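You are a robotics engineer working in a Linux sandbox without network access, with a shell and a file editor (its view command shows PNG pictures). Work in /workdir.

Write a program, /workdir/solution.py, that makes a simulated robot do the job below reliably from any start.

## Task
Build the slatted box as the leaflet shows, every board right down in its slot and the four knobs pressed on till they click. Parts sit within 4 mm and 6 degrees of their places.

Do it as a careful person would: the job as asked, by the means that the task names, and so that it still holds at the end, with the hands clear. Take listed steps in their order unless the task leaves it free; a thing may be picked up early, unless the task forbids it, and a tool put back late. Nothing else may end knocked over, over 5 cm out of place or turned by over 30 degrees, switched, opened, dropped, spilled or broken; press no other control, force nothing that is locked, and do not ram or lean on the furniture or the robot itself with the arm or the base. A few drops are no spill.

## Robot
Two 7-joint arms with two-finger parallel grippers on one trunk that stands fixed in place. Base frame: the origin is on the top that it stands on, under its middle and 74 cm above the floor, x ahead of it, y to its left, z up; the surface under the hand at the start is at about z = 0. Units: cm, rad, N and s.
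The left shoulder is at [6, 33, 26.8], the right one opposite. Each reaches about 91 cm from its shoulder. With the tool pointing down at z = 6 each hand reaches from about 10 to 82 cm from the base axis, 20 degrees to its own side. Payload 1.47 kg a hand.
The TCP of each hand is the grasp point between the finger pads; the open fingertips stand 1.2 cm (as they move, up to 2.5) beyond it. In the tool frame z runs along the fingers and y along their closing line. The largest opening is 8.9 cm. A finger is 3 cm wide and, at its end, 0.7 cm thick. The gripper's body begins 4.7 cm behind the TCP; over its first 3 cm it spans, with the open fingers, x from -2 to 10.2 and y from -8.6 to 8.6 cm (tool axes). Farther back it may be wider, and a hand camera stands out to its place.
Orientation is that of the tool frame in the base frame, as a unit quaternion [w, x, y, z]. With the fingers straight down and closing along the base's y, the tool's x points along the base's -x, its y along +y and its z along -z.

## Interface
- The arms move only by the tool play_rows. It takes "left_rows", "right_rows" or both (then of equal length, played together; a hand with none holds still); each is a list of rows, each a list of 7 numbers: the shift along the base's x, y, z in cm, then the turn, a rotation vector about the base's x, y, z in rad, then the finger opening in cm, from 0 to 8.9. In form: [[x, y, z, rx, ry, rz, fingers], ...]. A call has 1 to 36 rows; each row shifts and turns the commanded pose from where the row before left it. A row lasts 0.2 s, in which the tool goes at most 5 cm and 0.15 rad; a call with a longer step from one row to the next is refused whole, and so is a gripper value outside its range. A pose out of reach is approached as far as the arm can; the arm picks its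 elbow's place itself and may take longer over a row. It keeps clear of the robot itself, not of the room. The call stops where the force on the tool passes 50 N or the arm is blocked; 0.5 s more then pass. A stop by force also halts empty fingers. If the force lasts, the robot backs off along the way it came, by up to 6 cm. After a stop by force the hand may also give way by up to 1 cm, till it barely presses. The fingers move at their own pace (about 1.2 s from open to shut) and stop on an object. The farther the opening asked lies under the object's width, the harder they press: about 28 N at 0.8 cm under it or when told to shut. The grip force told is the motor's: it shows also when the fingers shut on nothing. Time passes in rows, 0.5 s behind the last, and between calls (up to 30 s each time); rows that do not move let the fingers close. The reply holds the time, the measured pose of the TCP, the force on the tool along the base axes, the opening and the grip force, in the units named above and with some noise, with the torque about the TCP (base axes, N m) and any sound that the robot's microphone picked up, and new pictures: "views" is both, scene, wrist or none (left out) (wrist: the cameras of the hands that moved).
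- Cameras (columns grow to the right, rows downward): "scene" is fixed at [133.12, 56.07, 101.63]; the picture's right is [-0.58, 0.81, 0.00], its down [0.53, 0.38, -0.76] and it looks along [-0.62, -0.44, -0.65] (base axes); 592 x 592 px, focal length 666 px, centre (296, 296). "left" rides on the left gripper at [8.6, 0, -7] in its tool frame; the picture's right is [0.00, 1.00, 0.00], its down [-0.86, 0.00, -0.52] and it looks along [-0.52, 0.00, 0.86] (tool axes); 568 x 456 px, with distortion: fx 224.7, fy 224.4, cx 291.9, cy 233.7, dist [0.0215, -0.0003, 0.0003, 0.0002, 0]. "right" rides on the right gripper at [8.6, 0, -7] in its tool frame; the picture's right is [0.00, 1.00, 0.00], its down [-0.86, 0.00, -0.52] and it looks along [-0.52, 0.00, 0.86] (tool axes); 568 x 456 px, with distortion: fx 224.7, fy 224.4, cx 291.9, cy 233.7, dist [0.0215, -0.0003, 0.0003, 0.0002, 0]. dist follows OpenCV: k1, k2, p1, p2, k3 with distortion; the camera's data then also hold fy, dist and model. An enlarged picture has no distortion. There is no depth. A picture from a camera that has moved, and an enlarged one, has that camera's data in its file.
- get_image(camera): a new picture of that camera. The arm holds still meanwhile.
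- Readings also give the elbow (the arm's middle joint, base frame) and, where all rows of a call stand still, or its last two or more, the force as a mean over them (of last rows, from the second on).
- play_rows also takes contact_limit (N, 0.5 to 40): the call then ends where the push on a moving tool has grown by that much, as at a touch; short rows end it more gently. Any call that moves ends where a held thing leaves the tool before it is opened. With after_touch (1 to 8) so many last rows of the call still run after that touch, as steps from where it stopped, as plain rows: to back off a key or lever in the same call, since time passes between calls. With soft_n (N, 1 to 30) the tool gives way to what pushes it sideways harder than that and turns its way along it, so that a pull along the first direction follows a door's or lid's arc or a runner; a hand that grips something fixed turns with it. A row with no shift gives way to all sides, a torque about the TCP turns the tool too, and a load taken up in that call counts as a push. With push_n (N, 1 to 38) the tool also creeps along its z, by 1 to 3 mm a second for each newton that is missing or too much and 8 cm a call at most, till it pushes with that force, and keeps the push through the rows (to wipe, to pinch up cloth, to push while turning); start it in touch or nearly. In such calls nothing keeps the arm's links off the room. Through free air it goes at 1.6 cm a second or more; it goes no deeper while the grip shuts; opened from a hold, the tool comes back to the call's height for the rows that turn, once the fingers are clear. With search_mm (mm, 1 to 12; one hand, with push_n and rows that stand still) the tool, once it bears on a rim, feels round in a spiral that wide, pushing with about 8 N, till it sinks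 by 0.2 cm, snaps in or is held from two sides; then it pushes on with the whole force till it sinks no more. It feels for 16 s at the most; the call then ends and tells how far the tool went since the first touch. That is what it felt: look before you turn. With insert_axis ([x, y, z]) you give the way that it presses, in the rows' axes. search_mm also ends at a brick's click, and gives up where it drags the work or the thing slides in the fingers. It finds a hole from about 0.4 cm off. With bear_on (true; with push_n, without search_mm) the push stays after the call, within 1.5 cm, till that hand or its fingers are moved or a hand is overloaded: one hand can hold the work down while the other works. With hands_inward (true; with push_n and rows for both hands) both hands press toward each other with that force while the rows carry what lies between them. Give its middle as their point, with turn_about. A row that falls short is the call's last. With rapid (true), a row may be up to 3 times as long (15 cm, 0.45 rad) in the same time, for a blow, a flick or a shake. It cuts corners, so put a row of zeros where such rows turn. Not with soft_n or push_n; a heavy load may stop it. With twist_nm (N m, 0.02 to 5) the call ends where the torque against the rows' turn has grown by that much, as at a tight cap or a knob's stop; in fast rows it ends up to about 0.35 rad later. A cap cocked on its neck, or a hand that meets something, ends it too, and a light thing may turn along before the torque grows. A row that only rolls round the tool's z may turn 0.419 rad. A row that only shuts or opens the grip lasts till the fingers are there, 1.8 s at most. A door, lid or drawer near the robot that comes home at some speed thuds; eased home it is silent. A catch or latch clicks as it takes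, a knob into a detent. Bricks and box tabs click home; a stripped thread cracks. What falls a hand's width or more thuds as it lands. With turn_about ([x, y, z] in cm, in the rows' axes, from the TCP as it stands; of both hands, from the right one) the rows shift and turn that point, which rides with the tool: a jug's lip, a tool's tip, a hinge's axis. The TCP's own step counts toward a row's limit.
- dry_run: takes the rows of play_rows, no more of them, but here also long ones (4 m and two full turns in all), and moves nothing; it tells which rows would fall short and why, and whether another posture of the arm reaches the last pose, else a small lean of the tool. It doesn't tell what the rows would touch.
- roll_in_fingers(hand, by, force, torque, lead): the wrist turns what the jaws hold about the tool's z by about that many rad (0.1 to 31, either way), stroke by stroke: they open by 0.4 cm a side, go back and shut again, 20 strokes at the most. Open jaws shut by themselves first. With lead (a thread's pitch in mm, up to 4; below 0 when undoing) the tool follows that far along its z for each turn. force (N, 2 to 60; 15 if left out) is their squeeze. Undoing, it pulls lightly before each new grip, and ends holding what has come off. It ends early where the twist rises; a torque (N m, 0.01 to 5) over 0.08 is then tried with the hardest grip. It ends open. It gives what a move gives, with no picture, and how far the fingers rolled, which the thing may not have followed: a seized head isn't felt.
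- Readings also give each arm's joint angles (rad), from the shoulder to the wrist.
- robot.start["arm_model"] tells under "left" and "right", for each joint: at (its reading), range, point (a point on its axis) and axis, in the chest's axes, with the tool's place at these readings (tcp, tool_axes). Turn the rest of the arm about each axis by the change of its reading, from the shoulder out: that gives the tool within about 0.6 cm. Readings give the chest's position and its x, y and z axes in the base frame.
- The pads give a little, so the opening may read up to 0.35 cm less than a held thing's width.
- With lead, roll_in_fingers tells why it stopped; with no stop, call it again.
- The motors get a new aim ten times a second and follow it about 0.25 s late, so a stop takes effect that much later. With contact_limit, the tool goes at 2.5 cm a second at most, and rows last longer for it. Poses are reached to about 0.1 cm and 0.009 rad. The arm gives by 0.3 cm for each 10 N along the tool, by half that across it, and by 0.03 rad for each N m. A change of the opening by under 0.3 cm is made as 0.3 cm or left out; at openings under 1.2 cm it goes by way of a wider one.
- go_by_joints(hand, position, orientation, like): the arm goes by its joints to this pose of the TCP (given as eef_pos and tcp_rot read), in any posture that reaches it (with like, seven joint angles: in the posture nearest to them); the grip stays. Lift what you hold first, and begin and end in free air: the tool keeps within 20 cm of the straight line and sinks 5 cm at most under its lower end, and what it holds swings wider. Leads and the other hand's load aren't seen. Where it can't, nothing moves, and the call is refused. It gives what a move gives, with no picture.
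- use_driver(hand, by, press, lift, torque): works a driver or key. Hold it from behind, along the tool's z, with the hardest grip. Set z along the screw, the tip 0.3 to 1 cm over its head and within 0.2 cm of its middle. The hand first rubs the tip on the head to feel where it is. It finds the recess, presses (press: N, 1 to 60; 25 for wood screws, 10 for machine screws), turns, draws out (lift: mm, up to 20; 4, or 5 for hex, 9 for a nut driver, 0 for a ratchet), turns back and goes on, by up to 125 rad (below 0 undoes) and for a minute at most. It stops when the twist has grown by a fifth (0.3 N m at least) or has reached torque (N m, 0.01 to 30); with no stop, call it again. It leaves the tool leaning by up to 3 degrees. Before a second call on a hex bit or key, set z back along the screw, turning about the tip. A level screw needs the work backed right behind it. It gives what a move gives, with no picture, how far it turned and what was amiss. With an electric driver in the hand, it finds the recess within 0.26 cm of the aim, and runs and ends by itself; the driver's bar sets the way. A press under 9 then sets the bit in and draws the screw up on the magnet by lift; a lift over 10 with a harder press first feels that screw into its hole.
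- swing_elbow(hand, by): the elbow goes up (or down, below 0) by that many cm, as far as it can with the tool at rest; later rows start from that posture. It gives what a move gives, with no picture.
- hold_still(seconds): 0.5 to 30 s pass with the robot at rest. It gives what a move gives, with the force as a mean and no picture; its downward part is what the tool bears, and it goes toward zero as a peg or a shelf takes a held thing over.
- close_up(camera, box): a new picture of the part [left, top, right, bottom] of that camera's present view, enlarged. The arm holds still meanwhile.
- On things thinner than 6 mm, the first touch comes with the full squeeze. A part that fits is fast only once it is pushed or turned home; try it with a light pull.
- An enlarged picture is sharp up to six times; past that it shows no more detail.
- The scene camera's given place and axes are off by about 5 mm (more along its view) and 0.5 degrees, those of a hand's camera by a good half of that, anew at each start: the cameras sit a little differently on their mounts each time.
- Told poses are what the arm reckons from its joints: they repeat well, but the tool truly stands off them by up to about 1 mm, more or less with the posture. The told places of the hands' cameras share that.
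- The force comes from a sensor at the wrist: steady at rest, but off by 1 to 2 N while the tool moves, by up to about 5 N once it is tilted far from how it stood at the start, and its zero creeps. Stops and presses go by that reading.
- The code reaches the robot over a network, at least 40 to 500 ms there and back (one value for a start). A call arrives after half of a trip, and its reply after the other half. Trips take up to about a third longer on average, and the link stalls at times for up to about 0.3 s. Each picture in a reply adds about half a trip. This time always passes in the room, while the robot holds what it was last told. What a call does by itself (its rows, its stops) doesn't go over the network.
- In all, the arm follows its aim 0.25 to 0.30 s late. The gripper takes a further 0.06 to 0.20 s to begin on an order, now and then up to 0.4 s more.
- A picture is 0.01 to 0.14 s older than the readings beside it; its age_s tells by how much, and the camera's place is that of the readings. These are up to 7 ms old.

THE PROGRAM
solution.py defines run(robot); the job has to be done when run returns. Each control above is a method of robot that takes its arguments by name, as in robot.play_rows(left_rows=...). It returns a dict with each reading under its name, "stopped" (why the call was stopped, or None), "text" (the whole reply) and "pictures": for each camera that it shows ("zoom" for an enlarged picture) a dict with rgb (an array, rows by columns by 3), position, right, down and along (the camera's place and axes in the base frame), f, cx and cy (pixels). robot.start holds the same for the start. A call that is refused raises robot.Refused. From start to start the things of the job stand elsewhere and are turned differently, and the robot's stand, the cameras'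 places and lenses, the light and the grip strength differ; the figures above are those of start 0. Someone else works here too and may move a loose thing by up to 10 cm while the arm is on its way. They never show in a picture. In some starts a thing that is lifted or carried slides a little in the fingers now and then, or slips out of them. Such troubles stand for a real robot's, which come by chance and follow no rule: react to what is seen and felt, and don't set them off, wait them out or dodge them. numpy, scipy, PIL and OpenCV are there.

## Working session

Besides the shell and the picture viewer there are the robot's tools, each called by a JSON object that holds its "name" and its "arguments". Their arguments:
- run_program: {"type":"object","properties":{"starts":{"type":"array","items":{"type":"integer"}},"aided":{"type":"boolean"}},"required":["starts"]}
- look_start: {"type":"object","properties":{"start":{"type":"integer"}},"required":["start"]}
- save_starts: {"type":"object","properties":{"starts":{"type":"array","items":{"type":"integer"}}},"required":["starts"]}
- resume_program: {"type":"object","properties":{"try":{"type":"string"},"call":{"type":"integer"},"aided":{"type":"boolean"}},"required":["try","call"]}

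Start 0 reads:
t: 0.0
left_eef_pos: [37.17, 12.47, 29.97]
left_tcp_rot: [0.0, -0.001, 1.0, 0.0]
left_wrist_force: [0.0, 0.0, 0.0]
left_torque: [0.0, 0.0, 0.0]
left_opening: 8.88
left_finger_force: 0.0
left_joint angles: [1.052, -0.393, -0.393, 2.189, -0.152, 1.319, -2.417]
left_elbow: [4.39, 39.9, 55.7]
right_eef_pos: [40.33, -22.68, 32.52]
right_tcp_rot: [0.0, 0.0, 1.0, 0.0]
right_wrist_force: [0.0, 0.0, 0.0]
right_torque: [0.0, 0.0, 0.0]
right_opening: 8.88
right_finger_force: 0.0
right_joint angles: [1.346, -0.642, -0.77, 2.138, -0.431, 1.503, -2.424]
right_elbow: [6.29, -48.01, 52.49]
chest position: [-0.02, -0.0, 26.81]
chest axes: [[1.0, 0.0004, 0.0], [-0.0004, 1.0, 0.0], [0.0, 0.0, 1.0]]
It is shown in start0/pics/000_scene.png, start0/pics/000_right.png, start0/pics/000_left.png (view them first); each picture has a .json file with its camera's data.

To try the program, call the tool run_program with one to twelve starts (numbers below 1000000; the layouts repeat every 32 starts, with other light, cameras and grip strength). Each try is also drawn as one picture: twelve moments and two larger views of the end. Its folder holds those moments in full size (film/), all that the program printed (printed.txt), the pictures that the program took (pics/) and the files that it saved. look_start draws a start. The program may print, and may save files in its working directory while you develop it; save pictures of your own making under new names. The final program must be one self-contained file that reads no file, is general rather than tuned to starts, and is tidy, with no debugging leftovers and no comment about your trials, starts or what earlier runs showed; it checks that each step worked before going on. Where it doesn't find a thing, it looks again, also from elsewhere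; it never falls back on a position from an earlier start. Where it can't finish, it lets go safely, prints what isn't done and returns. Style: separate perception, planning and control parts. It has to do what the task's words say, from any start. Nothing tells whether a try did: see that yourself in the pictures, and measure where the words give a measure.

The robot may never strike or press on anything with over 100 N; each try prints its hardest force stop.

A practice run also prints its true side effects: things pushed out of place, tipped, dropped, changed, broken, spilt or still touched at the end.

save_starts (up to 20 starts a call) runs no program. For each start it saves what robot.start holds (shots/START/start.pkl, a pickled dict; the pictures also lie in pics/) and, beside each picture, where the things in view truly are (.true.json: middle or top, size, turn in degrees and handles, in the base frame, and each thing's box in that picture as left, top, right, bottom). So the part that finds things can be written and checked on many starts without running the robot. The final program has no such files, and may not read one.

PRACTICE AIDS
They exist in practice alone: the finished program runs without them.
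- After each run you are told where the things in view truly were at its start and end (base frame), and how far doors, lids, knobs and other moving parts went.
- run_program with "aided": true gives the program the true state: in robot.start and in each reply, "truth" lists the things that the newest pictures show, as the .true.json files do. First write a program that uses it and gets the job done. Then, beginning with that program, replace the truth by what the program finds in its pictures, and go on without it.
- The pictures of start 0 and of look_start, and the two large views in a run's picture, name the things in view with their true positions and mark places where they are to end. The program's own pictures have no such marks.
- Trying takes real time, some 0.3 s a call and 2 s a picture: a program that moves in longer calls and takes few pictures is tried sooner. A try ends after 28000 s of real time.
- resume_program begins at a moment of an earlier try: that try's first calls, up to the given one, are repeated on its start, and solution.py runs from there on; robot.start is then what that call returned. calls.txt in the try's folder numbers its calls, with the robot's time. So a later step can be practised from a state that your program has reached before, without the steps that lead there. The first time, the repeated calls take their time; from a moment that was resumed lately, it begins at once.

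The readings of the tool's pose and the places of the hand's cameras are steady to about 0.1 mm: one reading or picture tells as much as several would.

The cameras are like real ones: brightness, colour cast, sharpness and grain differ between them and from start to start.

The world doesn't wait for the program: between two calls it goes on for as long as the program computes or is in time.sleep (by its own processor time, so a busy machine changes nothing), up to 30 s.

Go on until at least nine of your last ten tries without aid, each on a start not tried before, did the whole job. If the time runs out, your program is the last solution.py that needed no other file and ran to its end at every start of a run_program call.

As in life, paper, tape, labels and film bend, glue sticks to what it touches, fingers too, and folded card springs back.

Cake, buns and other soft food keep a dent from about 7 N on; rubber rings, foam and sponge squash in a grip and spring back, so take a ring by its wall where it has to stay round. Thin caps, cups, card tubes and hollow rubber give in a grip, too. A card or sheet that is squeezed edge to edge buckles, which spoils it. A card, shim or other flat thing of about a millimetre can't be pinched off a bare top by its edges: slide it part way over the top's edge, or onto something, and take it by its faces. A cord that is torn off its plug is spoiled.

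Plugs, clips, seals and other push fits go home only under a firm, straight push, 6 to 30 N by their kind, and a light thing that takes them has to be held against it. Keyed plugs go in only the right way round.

```bash
cd /workdir; ls -laR . | head -50; cat start0/pics/*.json; nproc; free -g
```

```text
.:
total 16
drwxr-xr-x  4 agent agent 4096 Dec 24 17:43 .
drwxr-xr-x 22 root  root  4096 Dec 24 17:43 ..
drwxr-xr-x  2 agent agent 4096 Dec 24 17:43 pics
drwxr-xr-x  3 agent agent 4096 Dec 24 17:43 start0

./pics:
total 8
drwxr-xr-x 2 agent agent 4096 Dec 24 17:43 .
drwxr-xr-x 4 agent agent 4096 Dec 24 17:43 ..

./start0:
total 12
drwxr-xr-x 3 agent agent 4096 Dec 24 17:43 .
drwxr-xr-x 4 agent agent 4096 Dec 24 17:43 ..
drwxr-xr-x 2 agent agent 4096 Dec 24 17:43 pics

./start0/pics:
total 1324
drwxr-xr-x 2 agent agent   4096 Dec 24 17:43 .
drwxr-xr-x 3 agent agent   4096 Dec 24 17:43 ..
-rw-r--r-- 1 agent agent    269 Jan  1  1970 000_left.json
-rw-r--r-- 1 agent agent 413069 Jan  1  1970 000_left.png
-rw-r--r-- 1 agent agent    271 Jan  1  1970 000_right.json
-rw-r--r-- 1 agent agent 405336 Jan  1  1970 000_right.png
-rw-r--r-- 1 agent agent    197 Jan  1  1970 000_scene.json
-rw-r--r-- 1 agent agent 512400 Jan  1  1970 000_scene.png
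{"position": [28.51, 12.41, 37.01], "right": [-0.0022, 1.0, -0.0003], "down": [0.8559, 0.002, 0.5172], "along": [0.5172, 0.001, -0.8559], "f": 224.7, "cx": 291.9, "cy": 233.7, "fy": 224.4, "dist": [0.0215, -0.0003, 0.0003, 0.0002, 0], "model": "radial", "age_s": 0.036}{"position": [31.66, -22.65, 39.49], "right": [-0.0012, 1.0, 0.0004], "down": [0.8558, 0.0008, 0.5173], "along": [0.5172, 0.0009, -0.8558], "f": 224.7, "cx": 291.9, "cy": 233.7, "fy": 224.4, "dist": [0.0215, -0.0003, 0.0003, 0.0002, 0], "model": "radial", "age_s": 0.038}{"position": [133.12, 56.07, 101.63], "right": [-0.5827, 0.8127, 0.0], "down": [0.5292, 0.3794, -0.7589], "along": [-0.6168, -0.4422, -0.6512], "f": 666.3, "cx": 296.0, "cy": 296.0, "age_s": 0.069}2
               total        used        free      shared  buff/cache   available
Mem:               3           0           3           0           0           3
Swap:              0           0           0
```

View /workdir/start0/pics/000_scene.png

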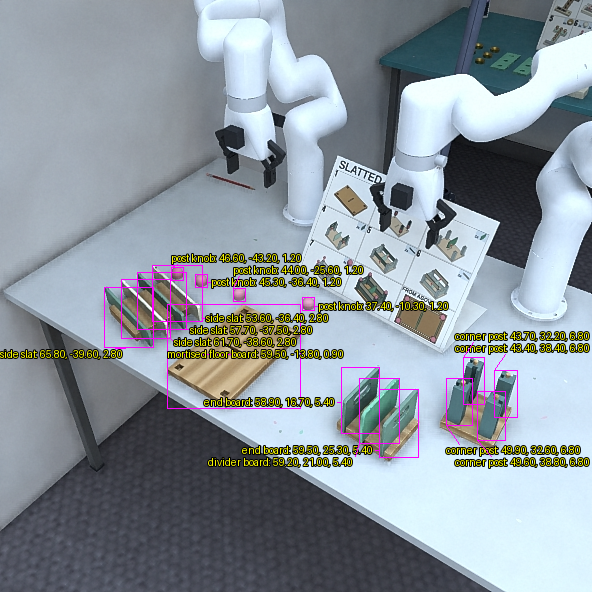

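View /workdir/start0/pics/000_left.png

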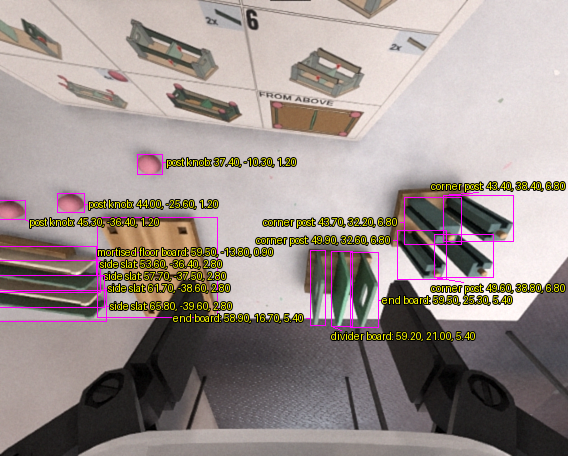

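View /workdir/start0/pics/000_right.png

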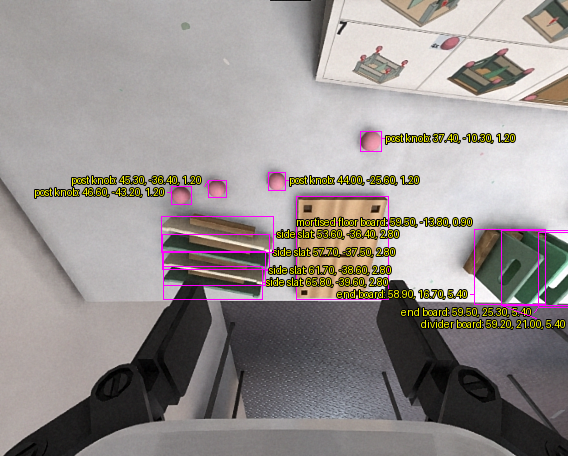

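{"name": "save_starts", "arguments": {"starts": [0,1,2,3,4,5,6,7,8,9,10,11,12,13,14,15]}}

```text
shots/0: start.pkl, pics/000_scene.true.json, pics/000_right.true.json, pics/000_left.true.json
shots/1: start.pkl, pics/000_scene.true.json, pics/000_right.true.json, pics/000_left.true.json
shots/2: start.pkl, pics/000_scene.true.json, pics/000_right.true.json, pics/000_left.true.json
shots/3: start.pkl, pics/000_scene.true.json, pics/000_right.true.json, pics/000_left.true.json
shots/4: start.pkl, pics/000_scene.true.json, pics/000_right.true.json, pics/000_left.true.json
shots/5: start.pkl, pics/000_scene.true.json, pics/000_right.true.json, pics/000_left.true.json
shots/6: start.pkl, pics/000_scene.true.json, pics/000_right.true.json, pics/000_left.true.json
shots/7: start.pkl, pics/000_scene.true.json, pics/000_right.true.json, pics/000_left.true.json
shots/8: start.pkl, pics/000_scene.true.json, pics/000_right.true.json, pics/000_left.true.json
shots/9: start.pkl, pics/000_scene.true.json, pics/000_right.true.json, pics/000_left.true.json
shots/10: start.pkl, pics/000_scene.true.json, pics/000_right.true.json, pics/000_left.true.json
shots/11: start.pkl, pics/000_scene.true.json, pics/000_right.true.json, pics/000_left.true.json
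shots/12: start.pkl, pics/000_scene.true.json, pics/000_right.true.json, pics/000_left.true.json
shots/13: start.pkl, pics/000_scene.true.json, pics/000_right.true.json, pics/000_left.true.json
shots/14: start.pkl, pics/000_scene.true.json, pics/000_right.true.json, pics/000_left.true.json
shots/15: start.pkl, pics/000_scene.true.json, pics/000_right.true.json, pics/000_left.true.json
```

{"name": "look_start", "arguments": {"start": 1}}

```text
t: 0.0
left_eef_pos: [47.37, 13.14, 26.26]
left_tcp_rot: [-0.001, -0.001, 1.0, 0.001]
left_wrist_force: [0.0, 0.0, 0.0]
left_torque: [0.0, 0.0, 0.0]
left_opening: 8.88
left_finger_force: 0.1
left_joint angles: [0.45, -0.054, -0.002, 2.002, 0.0, 1.197, -2.691]
left_elbow: [9.3, 31.41, 56.29]
right_eef_pos: [35.61, -16.18, 33.09]
right_tcp_rot: [0.0, -0.002, 1.0, 0.001]
right_wrist_force: [0.0, 0.0, 0.0]
right_torque: [0.0, 0.0, 0.0]
right_opening: 8.88
right_finger_force: 0.0
right_joint angles: [1.04, -0.522, -0.4, 2.189, -0.195, 1.442, -2.428]
right_elbow: [2.51, -43.0, 54.6]
chest position: [0.01, 0.02, 26.81]
chest axes: [[1.0, 0.0004, 0.0], [-0.0004, 1.0, 0.0], [0.0, 0.0, 1.0]]
pictures: runs/002_start1/pics/000_scene.png, runs/002_start1/pics/000_right.png, runs/002_start1/pics/000_left.png
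```

{"name": "save_starts", "arguments": {"starts": [16,17,18,19,20,21,22,23,24,25,26,27,28,29,30,31]}}

```text
shots/16: start.pkl, pics/000_scene.true.json, pics/000_right.true.json, pics/000_left.true.json
shots/17: start.pkl, pics/000_scene.true.json, pics/000_right.true.json, pics/000_left.true.json
shots/18: start.pkl, pics/000_scene.true.json, pics/000_right.true.json, pics/000_left.true.json
shots/19: start.pkl, pics/000_scene.true.json, pics/000_right.true.json, pics/000_left.true.json
shots/20: start.pkl, pics/000_scene.true.json, pics/000_right.true.json, pics/000_left.true.json
shots/21: start.pkl, pics/000_scene.true.json, pics/000_right.true.json, pics/000_left.true.json
shots/22: start.pkl, pics/000_scene.true.json, pics/000_right.true.json, pics/000_left.true.json
shots/23: start.pkl, pics/000_scene.true.json, pics/000_right.true.json, pics/000_left.true.json
shots/24: start.pkl, pics/000_scene.true.json, pics/000_right.true.json, pics/000_left.true.json
shots/25: start.pkl, pics/000_scene.true.json, pics/000_right.true.json, pics/000_left.true.json
shots/26: start.pkl, pics/000_scene.true.json, pics/000_right.true.json, pics/000_left.true.json
shots/27: start.pkl, pics/000_scene.true.json, pics/000_right.true.json, pics/000_left.true.json
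shots/28: start.pkl, pics/000_scene.true.json, pics/000_right.true.json, pics/000_left.true.json
shots/29: start.pkl, pics/000_scene.true.json, pics/000_right.true.json, pics/000_left.true.json
shots/30: start.pkl, pics/000_scene.true.json, pics/000_right.true.json, pics/000_left.true.json
shots/31: start.pkl, pics/000_scene.true.json, pics/000_right.true.json, pics/000_left.true.json
```

```bash
cd /workdir; ls shots/0 shots/0/pics; cat shots/0/pics/000_scene.true.json; echo; python3 -c "
import pickle
d=pickle.load(open('shots/0/start.pkl','rb'))
for k,v in d.items():
    if k!='pictures': print(k,':',v)
for k,v in d['pictures'].items(): print(k,{a:(b if a!='rgb' else b.shape) for a,b in v.items()})
"; python3 -c "import cv2,scipy,numpy,sys;print(cv2.__version__,scipy.__version__,numpy.__version__,sys.version)"; pip list 2>/dev/null
```

```text
shots/0:
pics
start.pkl

shots/0/pics:
000_left.json
000_left.png
000_left.true.json
000_right.json
000_right.png
000_right.true.json
000_scene.json
000_scene.png
000_scene.true.json
{"time_s": 0.0, "things": [{"name": "mortised floor board", "centre": [59.5, -13.8, 0.9], "size": [25.0, 16.0, 1.8], "yaw": 0.0, "tilt": 0, "foot_top_z": [0.0, 1.8], "box": [167, 304, 300, 408]}, {"name": "corner post", "centre": [49.9, 32.6, 6.8], "size": [2.6, 2.6, 11.5], "yaw": -177.0, "tilt": 0, "foot_top_z": [1.0, 12.5], "box": [446, 378, 472, 425]}, {"name": "corner post", "centre": [49.6, 38.8, 6.8], "size": [2.6, 2.6, 11.5], "yaw": 93.0, "tilt": 0, "foot_top_z": [1.0, 12.5], "box": [477, 391, 505, 440]}, {"name": "corner post", "centre": [43.4, 38.4, 6.8], "size": [2.6, 2.6, 11.5], "yaw": -177.0, "tilt": 0, "foot_top_z": [1.0, 12.5], "box": [494, 370, 517, 417]}, {"name": "corner post", "centre": [43.7, 32.2, 6.8], "size": [2.6, 2.6, 11.5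], "yaw": -87.0, "tilt": 0, "foot_top_z": [1.0, 12.5], "box": [463, 357, 484, 404]}, {"name": "side slat", "centre": [57.7, -37.5, 2.8], "size": [20.0, 0.7, 4.6], "yaw": 75.0, "tilt": 0, "foot_top_z": [0.5, 5.1], "box": [137, 272, 186, 329]}, {"name": "side slat", "centre": [65.8, -39.6, 2.8], "size": [20.0, 0.7, 4.6], "yaw": 75.0, "tilt": 0, "foot_top_z": [0.5, 5.1], "box": [104, 287, 153, 347]}, {"name": "side slat", "centre": [61.7, -38.6, 2.8], "size": [20.0, 0.7, 4.6], "yaw": 75.0, "tilt": 0, "foot_top_z": [0.5, 5.1], "box": [121, 279, 170, 338]}, {"name": "side slat", "centre": [53.6, -36.4, 2.8], "size": [20.0, 0.7, 4.6], "yaw": 75.0, "tilt": 0, "foot_top_z": [0.5, 5.1], "box": [152, 265, 202, 321]}, {"name": "end board", "centre": [58.9, 16.7, 5.4], "size": [11.0, 0.7, 9.2], "yaw": 176.0, "tilt": 0, "foot_top_z": [0.8, 10.0], "box": [341, 367, 379, 433]}, {"name": "end board", "centre": [59.5, 25.3, 5.4], "size": [11.0, 0.7, 9.2], "yaw": 176.0, "tilt": 0, "foot_top_z": [0.8, 10.0], "box": [379, 389, 418, 457]}, {"name": "divider board", "centre": [59.2, 21.0, 5.4], "size": [11.8, 0.7, 9.2], "yaw": 176.0, "tilt": 0, "foot_top_z": [0.8, 10.0], "box": [359, 378, 399, 443]}, {"name": "post knob", "centre": [46.6, -43.2, 1.2], "size": [2.9, 2.9, 2.3], "yaw": -106.0, "tilt": 0, "foot_top_z": [0.0, 2.3], "box": [171, 267, 183, 280]}, {"name": "post knob", "centre": [45.3, -36.4, 1.2], "size": [2.9, 2.9, 2.3], "yaw": 110.0, "tilt": 0, "foot_top_z": [0.0, 2.3], "box": [195, 274, 207, 287]}, {"name": "post knob", "centre": [44.0, -25.6, 1.2], "size": [2.9, 2.9, 2.3], "yaw": 63.0, "tilt": 0, "foot_top_z": [0.0, 2.3], "box": [233, 288, 245, 301]}, {"name": "post knob", "centre": [37.4, -10.3, 1.2], "size": [2.9, 2.9, 2.3], "yaw": -71.0, "tilt": 0, "foot_top_z": [0.0, 2.3], "box":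 [302, 297, 314, 310]}]}
stopped : None
text : t: 0.0
left_eef_pos: [37.17, 12.47, 29.97]
left_tcp_rot: [0.0, -0.001, 1.0, 0.0]
left_wrist_force: [0.0, 0.0, 0.0]
left_torque: [0.0, 0.0, 0.0]
left_opening: 8.88
left_finger_force: 0.0
left_joint angles: [1.052, -0.393, -0.393, 2.189, -0.152, 1.319, -2.417]
left_elbow: [4.39, 39.9, 55.7]
right_eef_pos: [40.33, -22.68, 32.52]
right_tcp_rot: [0.0, 0.0, 1.0, 0.0]
right_wrist_force: [0.0, 0.0, 0.0]
right_torque: [0.0, 0.0, 0.0]
right_opening: 8.88
right_finger_force: 0.0
right_joint angles: [1.346, -0.642, -0.77, 2.138, -0.431, 1.503, -2.424]
right_elbow: [6.29, -48.01, 52.49]
chest position: [-0.02, -0.0, 26.81]
chest axes: [[1.0, 0.0004, 0.0], [-0.0004, 1.0, 0.0], [0.0, 0.0, 1.0]]
t : 0.0
left_eef_pos : [37.17, 12.47, 29.97]
left_tcp_rot : [0.0, -0.001, 1.0, 0.0]
left_wrist_force : [0.0, 0.0, 0.0]
left_torque : [0.0, 0.0, 0.0]
left_opening : 8.88
left_finger_force : 0.0
left_joint angles : [1.052, -0.393, -0.393, 2.189, -0.152, 1.319, -2.417]
left_elbow : [4.39, 39.9, 55.7]
right_eef_pos : [40.33, -22.68, 32.52]
right_tcp_rot : [0.0, 0.0, 1.0, 0.0]
right_wrist_force : [0.0, 0.0, 0.0]
right_torque : [0.0, 0.0, 0.0]
right_opening : 8.88
right_finger_force : 0.0
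right_joint angles : [1.346, -0.642, -0.77, 2.138, -0.431, 1.503, -2.424]
right_elbow : [6.29, -48.01, 52.49]
chest position : [-0.02, -0.0, 26.81]
chest axes : [[1.0, 0.0004, 0.0], [-0.0004, 1.0, 0.0], [0.0, 0.0, 1.0]]
arm_model : {'left': {'at': [1.05208, -0.39305, -0.39322, 2.18934, -0.15254, 1.32017, -2.41676], 'range': [[-3.05433, 3.05433], [-2.02458, 2.05949], [-3.05433, 3.05433], [-0.05236, 3.15905], [-3.05433, 3.05433], [-1.65806, 3.10669], [-3.05433, 3.05433]], 'point': [[6.0, 33.0, 0.0], [6.0, 33.0, 0.0], [0.44, 42.75, 27.07], [4.4, 39.85, 28.93], [31.46, 17.5, 27.88], [31.46, 17.5, 27.88], [37.16, 12.46, 18.18]], 'axis': [[0.0, 0.0, -1.0], [0.8684, 0.4958, 0.0], [0.1899, -0.3326, -0.9237], [0.6267, 0.7653, -0.1468], [-0.7259, 0.6418, 0.2473], [0.6625, 0.7491, 0.0005], [-0.0008, 0.0001, 1.0]], 'slides': [False, False, False, False, False, False, False], 'tcp': [37.18, 12.46, 3.2], 'tool_axes': [[-1.0, -0.0008, -0.0008], [-0.0008, 1.0, -0.0001], [0.0008, -0.0001, -1.0]]}, 'right': {'at': [1.34513, -0.6428, -0.77021, 2.13855, -0.43179, 1.5022, -2.42496], 'range': [[-3.05433, 3.05433], [-2.02458, 2.05949], [-3.05433, 3.05433], [-0.05236, 3.15905], [-3.05433, 3.05433], [-1.65806, 3.10669], [-3.05433, 3.05433]], 'point': [[6.0, -33.0, 0.0], [6.0, -33.0, 0.0], [2.07, -50.12, 23.46], [6.31, -48.0, 25.71], [34.58, -27.7, 30.42], [34.58, -27.7, 30.42], [40.32, -22.71, 20.73]], 'axis': [[0.0, 0.0, 1.0], [-0.9746, 0.2238, 0.0], [-0.1341, -0.5842, 0.8004], [-0.5748, 0.7039, 0.4174], [0.7528, 0.6548, -0.0677], [-0.6563, 0.7545, -0.0001], [0.0007, 0.0004, -1.0]], 'slides': [False, False, False, False, False, False, False], 'tcp': [40.33, -22.7, 5.75], 'tool_axes': [[-1.0, 0.0006, -0.0007], [0.0006, 1.0, 0.0004], [0.0007, 0.0004, -1.0]]}}
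scene {'position': array([133.12,  56.07, 101.63]), 'right': array([-0.5827,  0.8127,  0.    ]), 'down': array([ 0.5292,  0.3794, -0.7589]), 'along': array([-0.6168, -0.4422, -0.6512]), 'f': 666.3, 'cx': 296.0, 'cy': 296.0, 'age_s': 0.069, 'rgb': (592, 592, 3)}
right {'position': array([ 31.66, -22.65,  39.49]), 'right': array([-1.2e-03,  1.0e+00,  4.0e-04]), 'down': array([8.558e-01, 8.000e-04, 5.173e-01]), 'along': array([ 0.5172,  0.0009, -0.8558]), 'f': 224.7, 'cx': 291.9, 'cy': 233.7, 'fy': 224.4, 'dist': array([ 0.0215, -0.0003,  0.0003,  0.0002,  0.    ]), 'model': 'radial', 'age_s': 0.038, 'rgb': (456, 568, 3)}
left {'position': array([28.51, 12.41, 37.01]), 'right': array([-2.2e-03,  1.0e+00, -3.0e-04]), 'down': array([0.8559, 0.002 , 0.5172]), 'along': array([ 0.5172,  0.001 , -0.8559]), 'f': 224.7, 'cx': 291.9, 'cy': 233.7, 'fy': 224.4, 'dist': array([ 0.0215, -0.0003,  0.0003,  0.0002,  0.    ]), 'model': 'radial', 'age_s': 0.036, 'rgb': (456, 568, 3)}
4.12.0 1.16.1 2.3.5 3.13.15 (main, Aug  5 2026, 12:25:43) [GCC 15.3.0]
```

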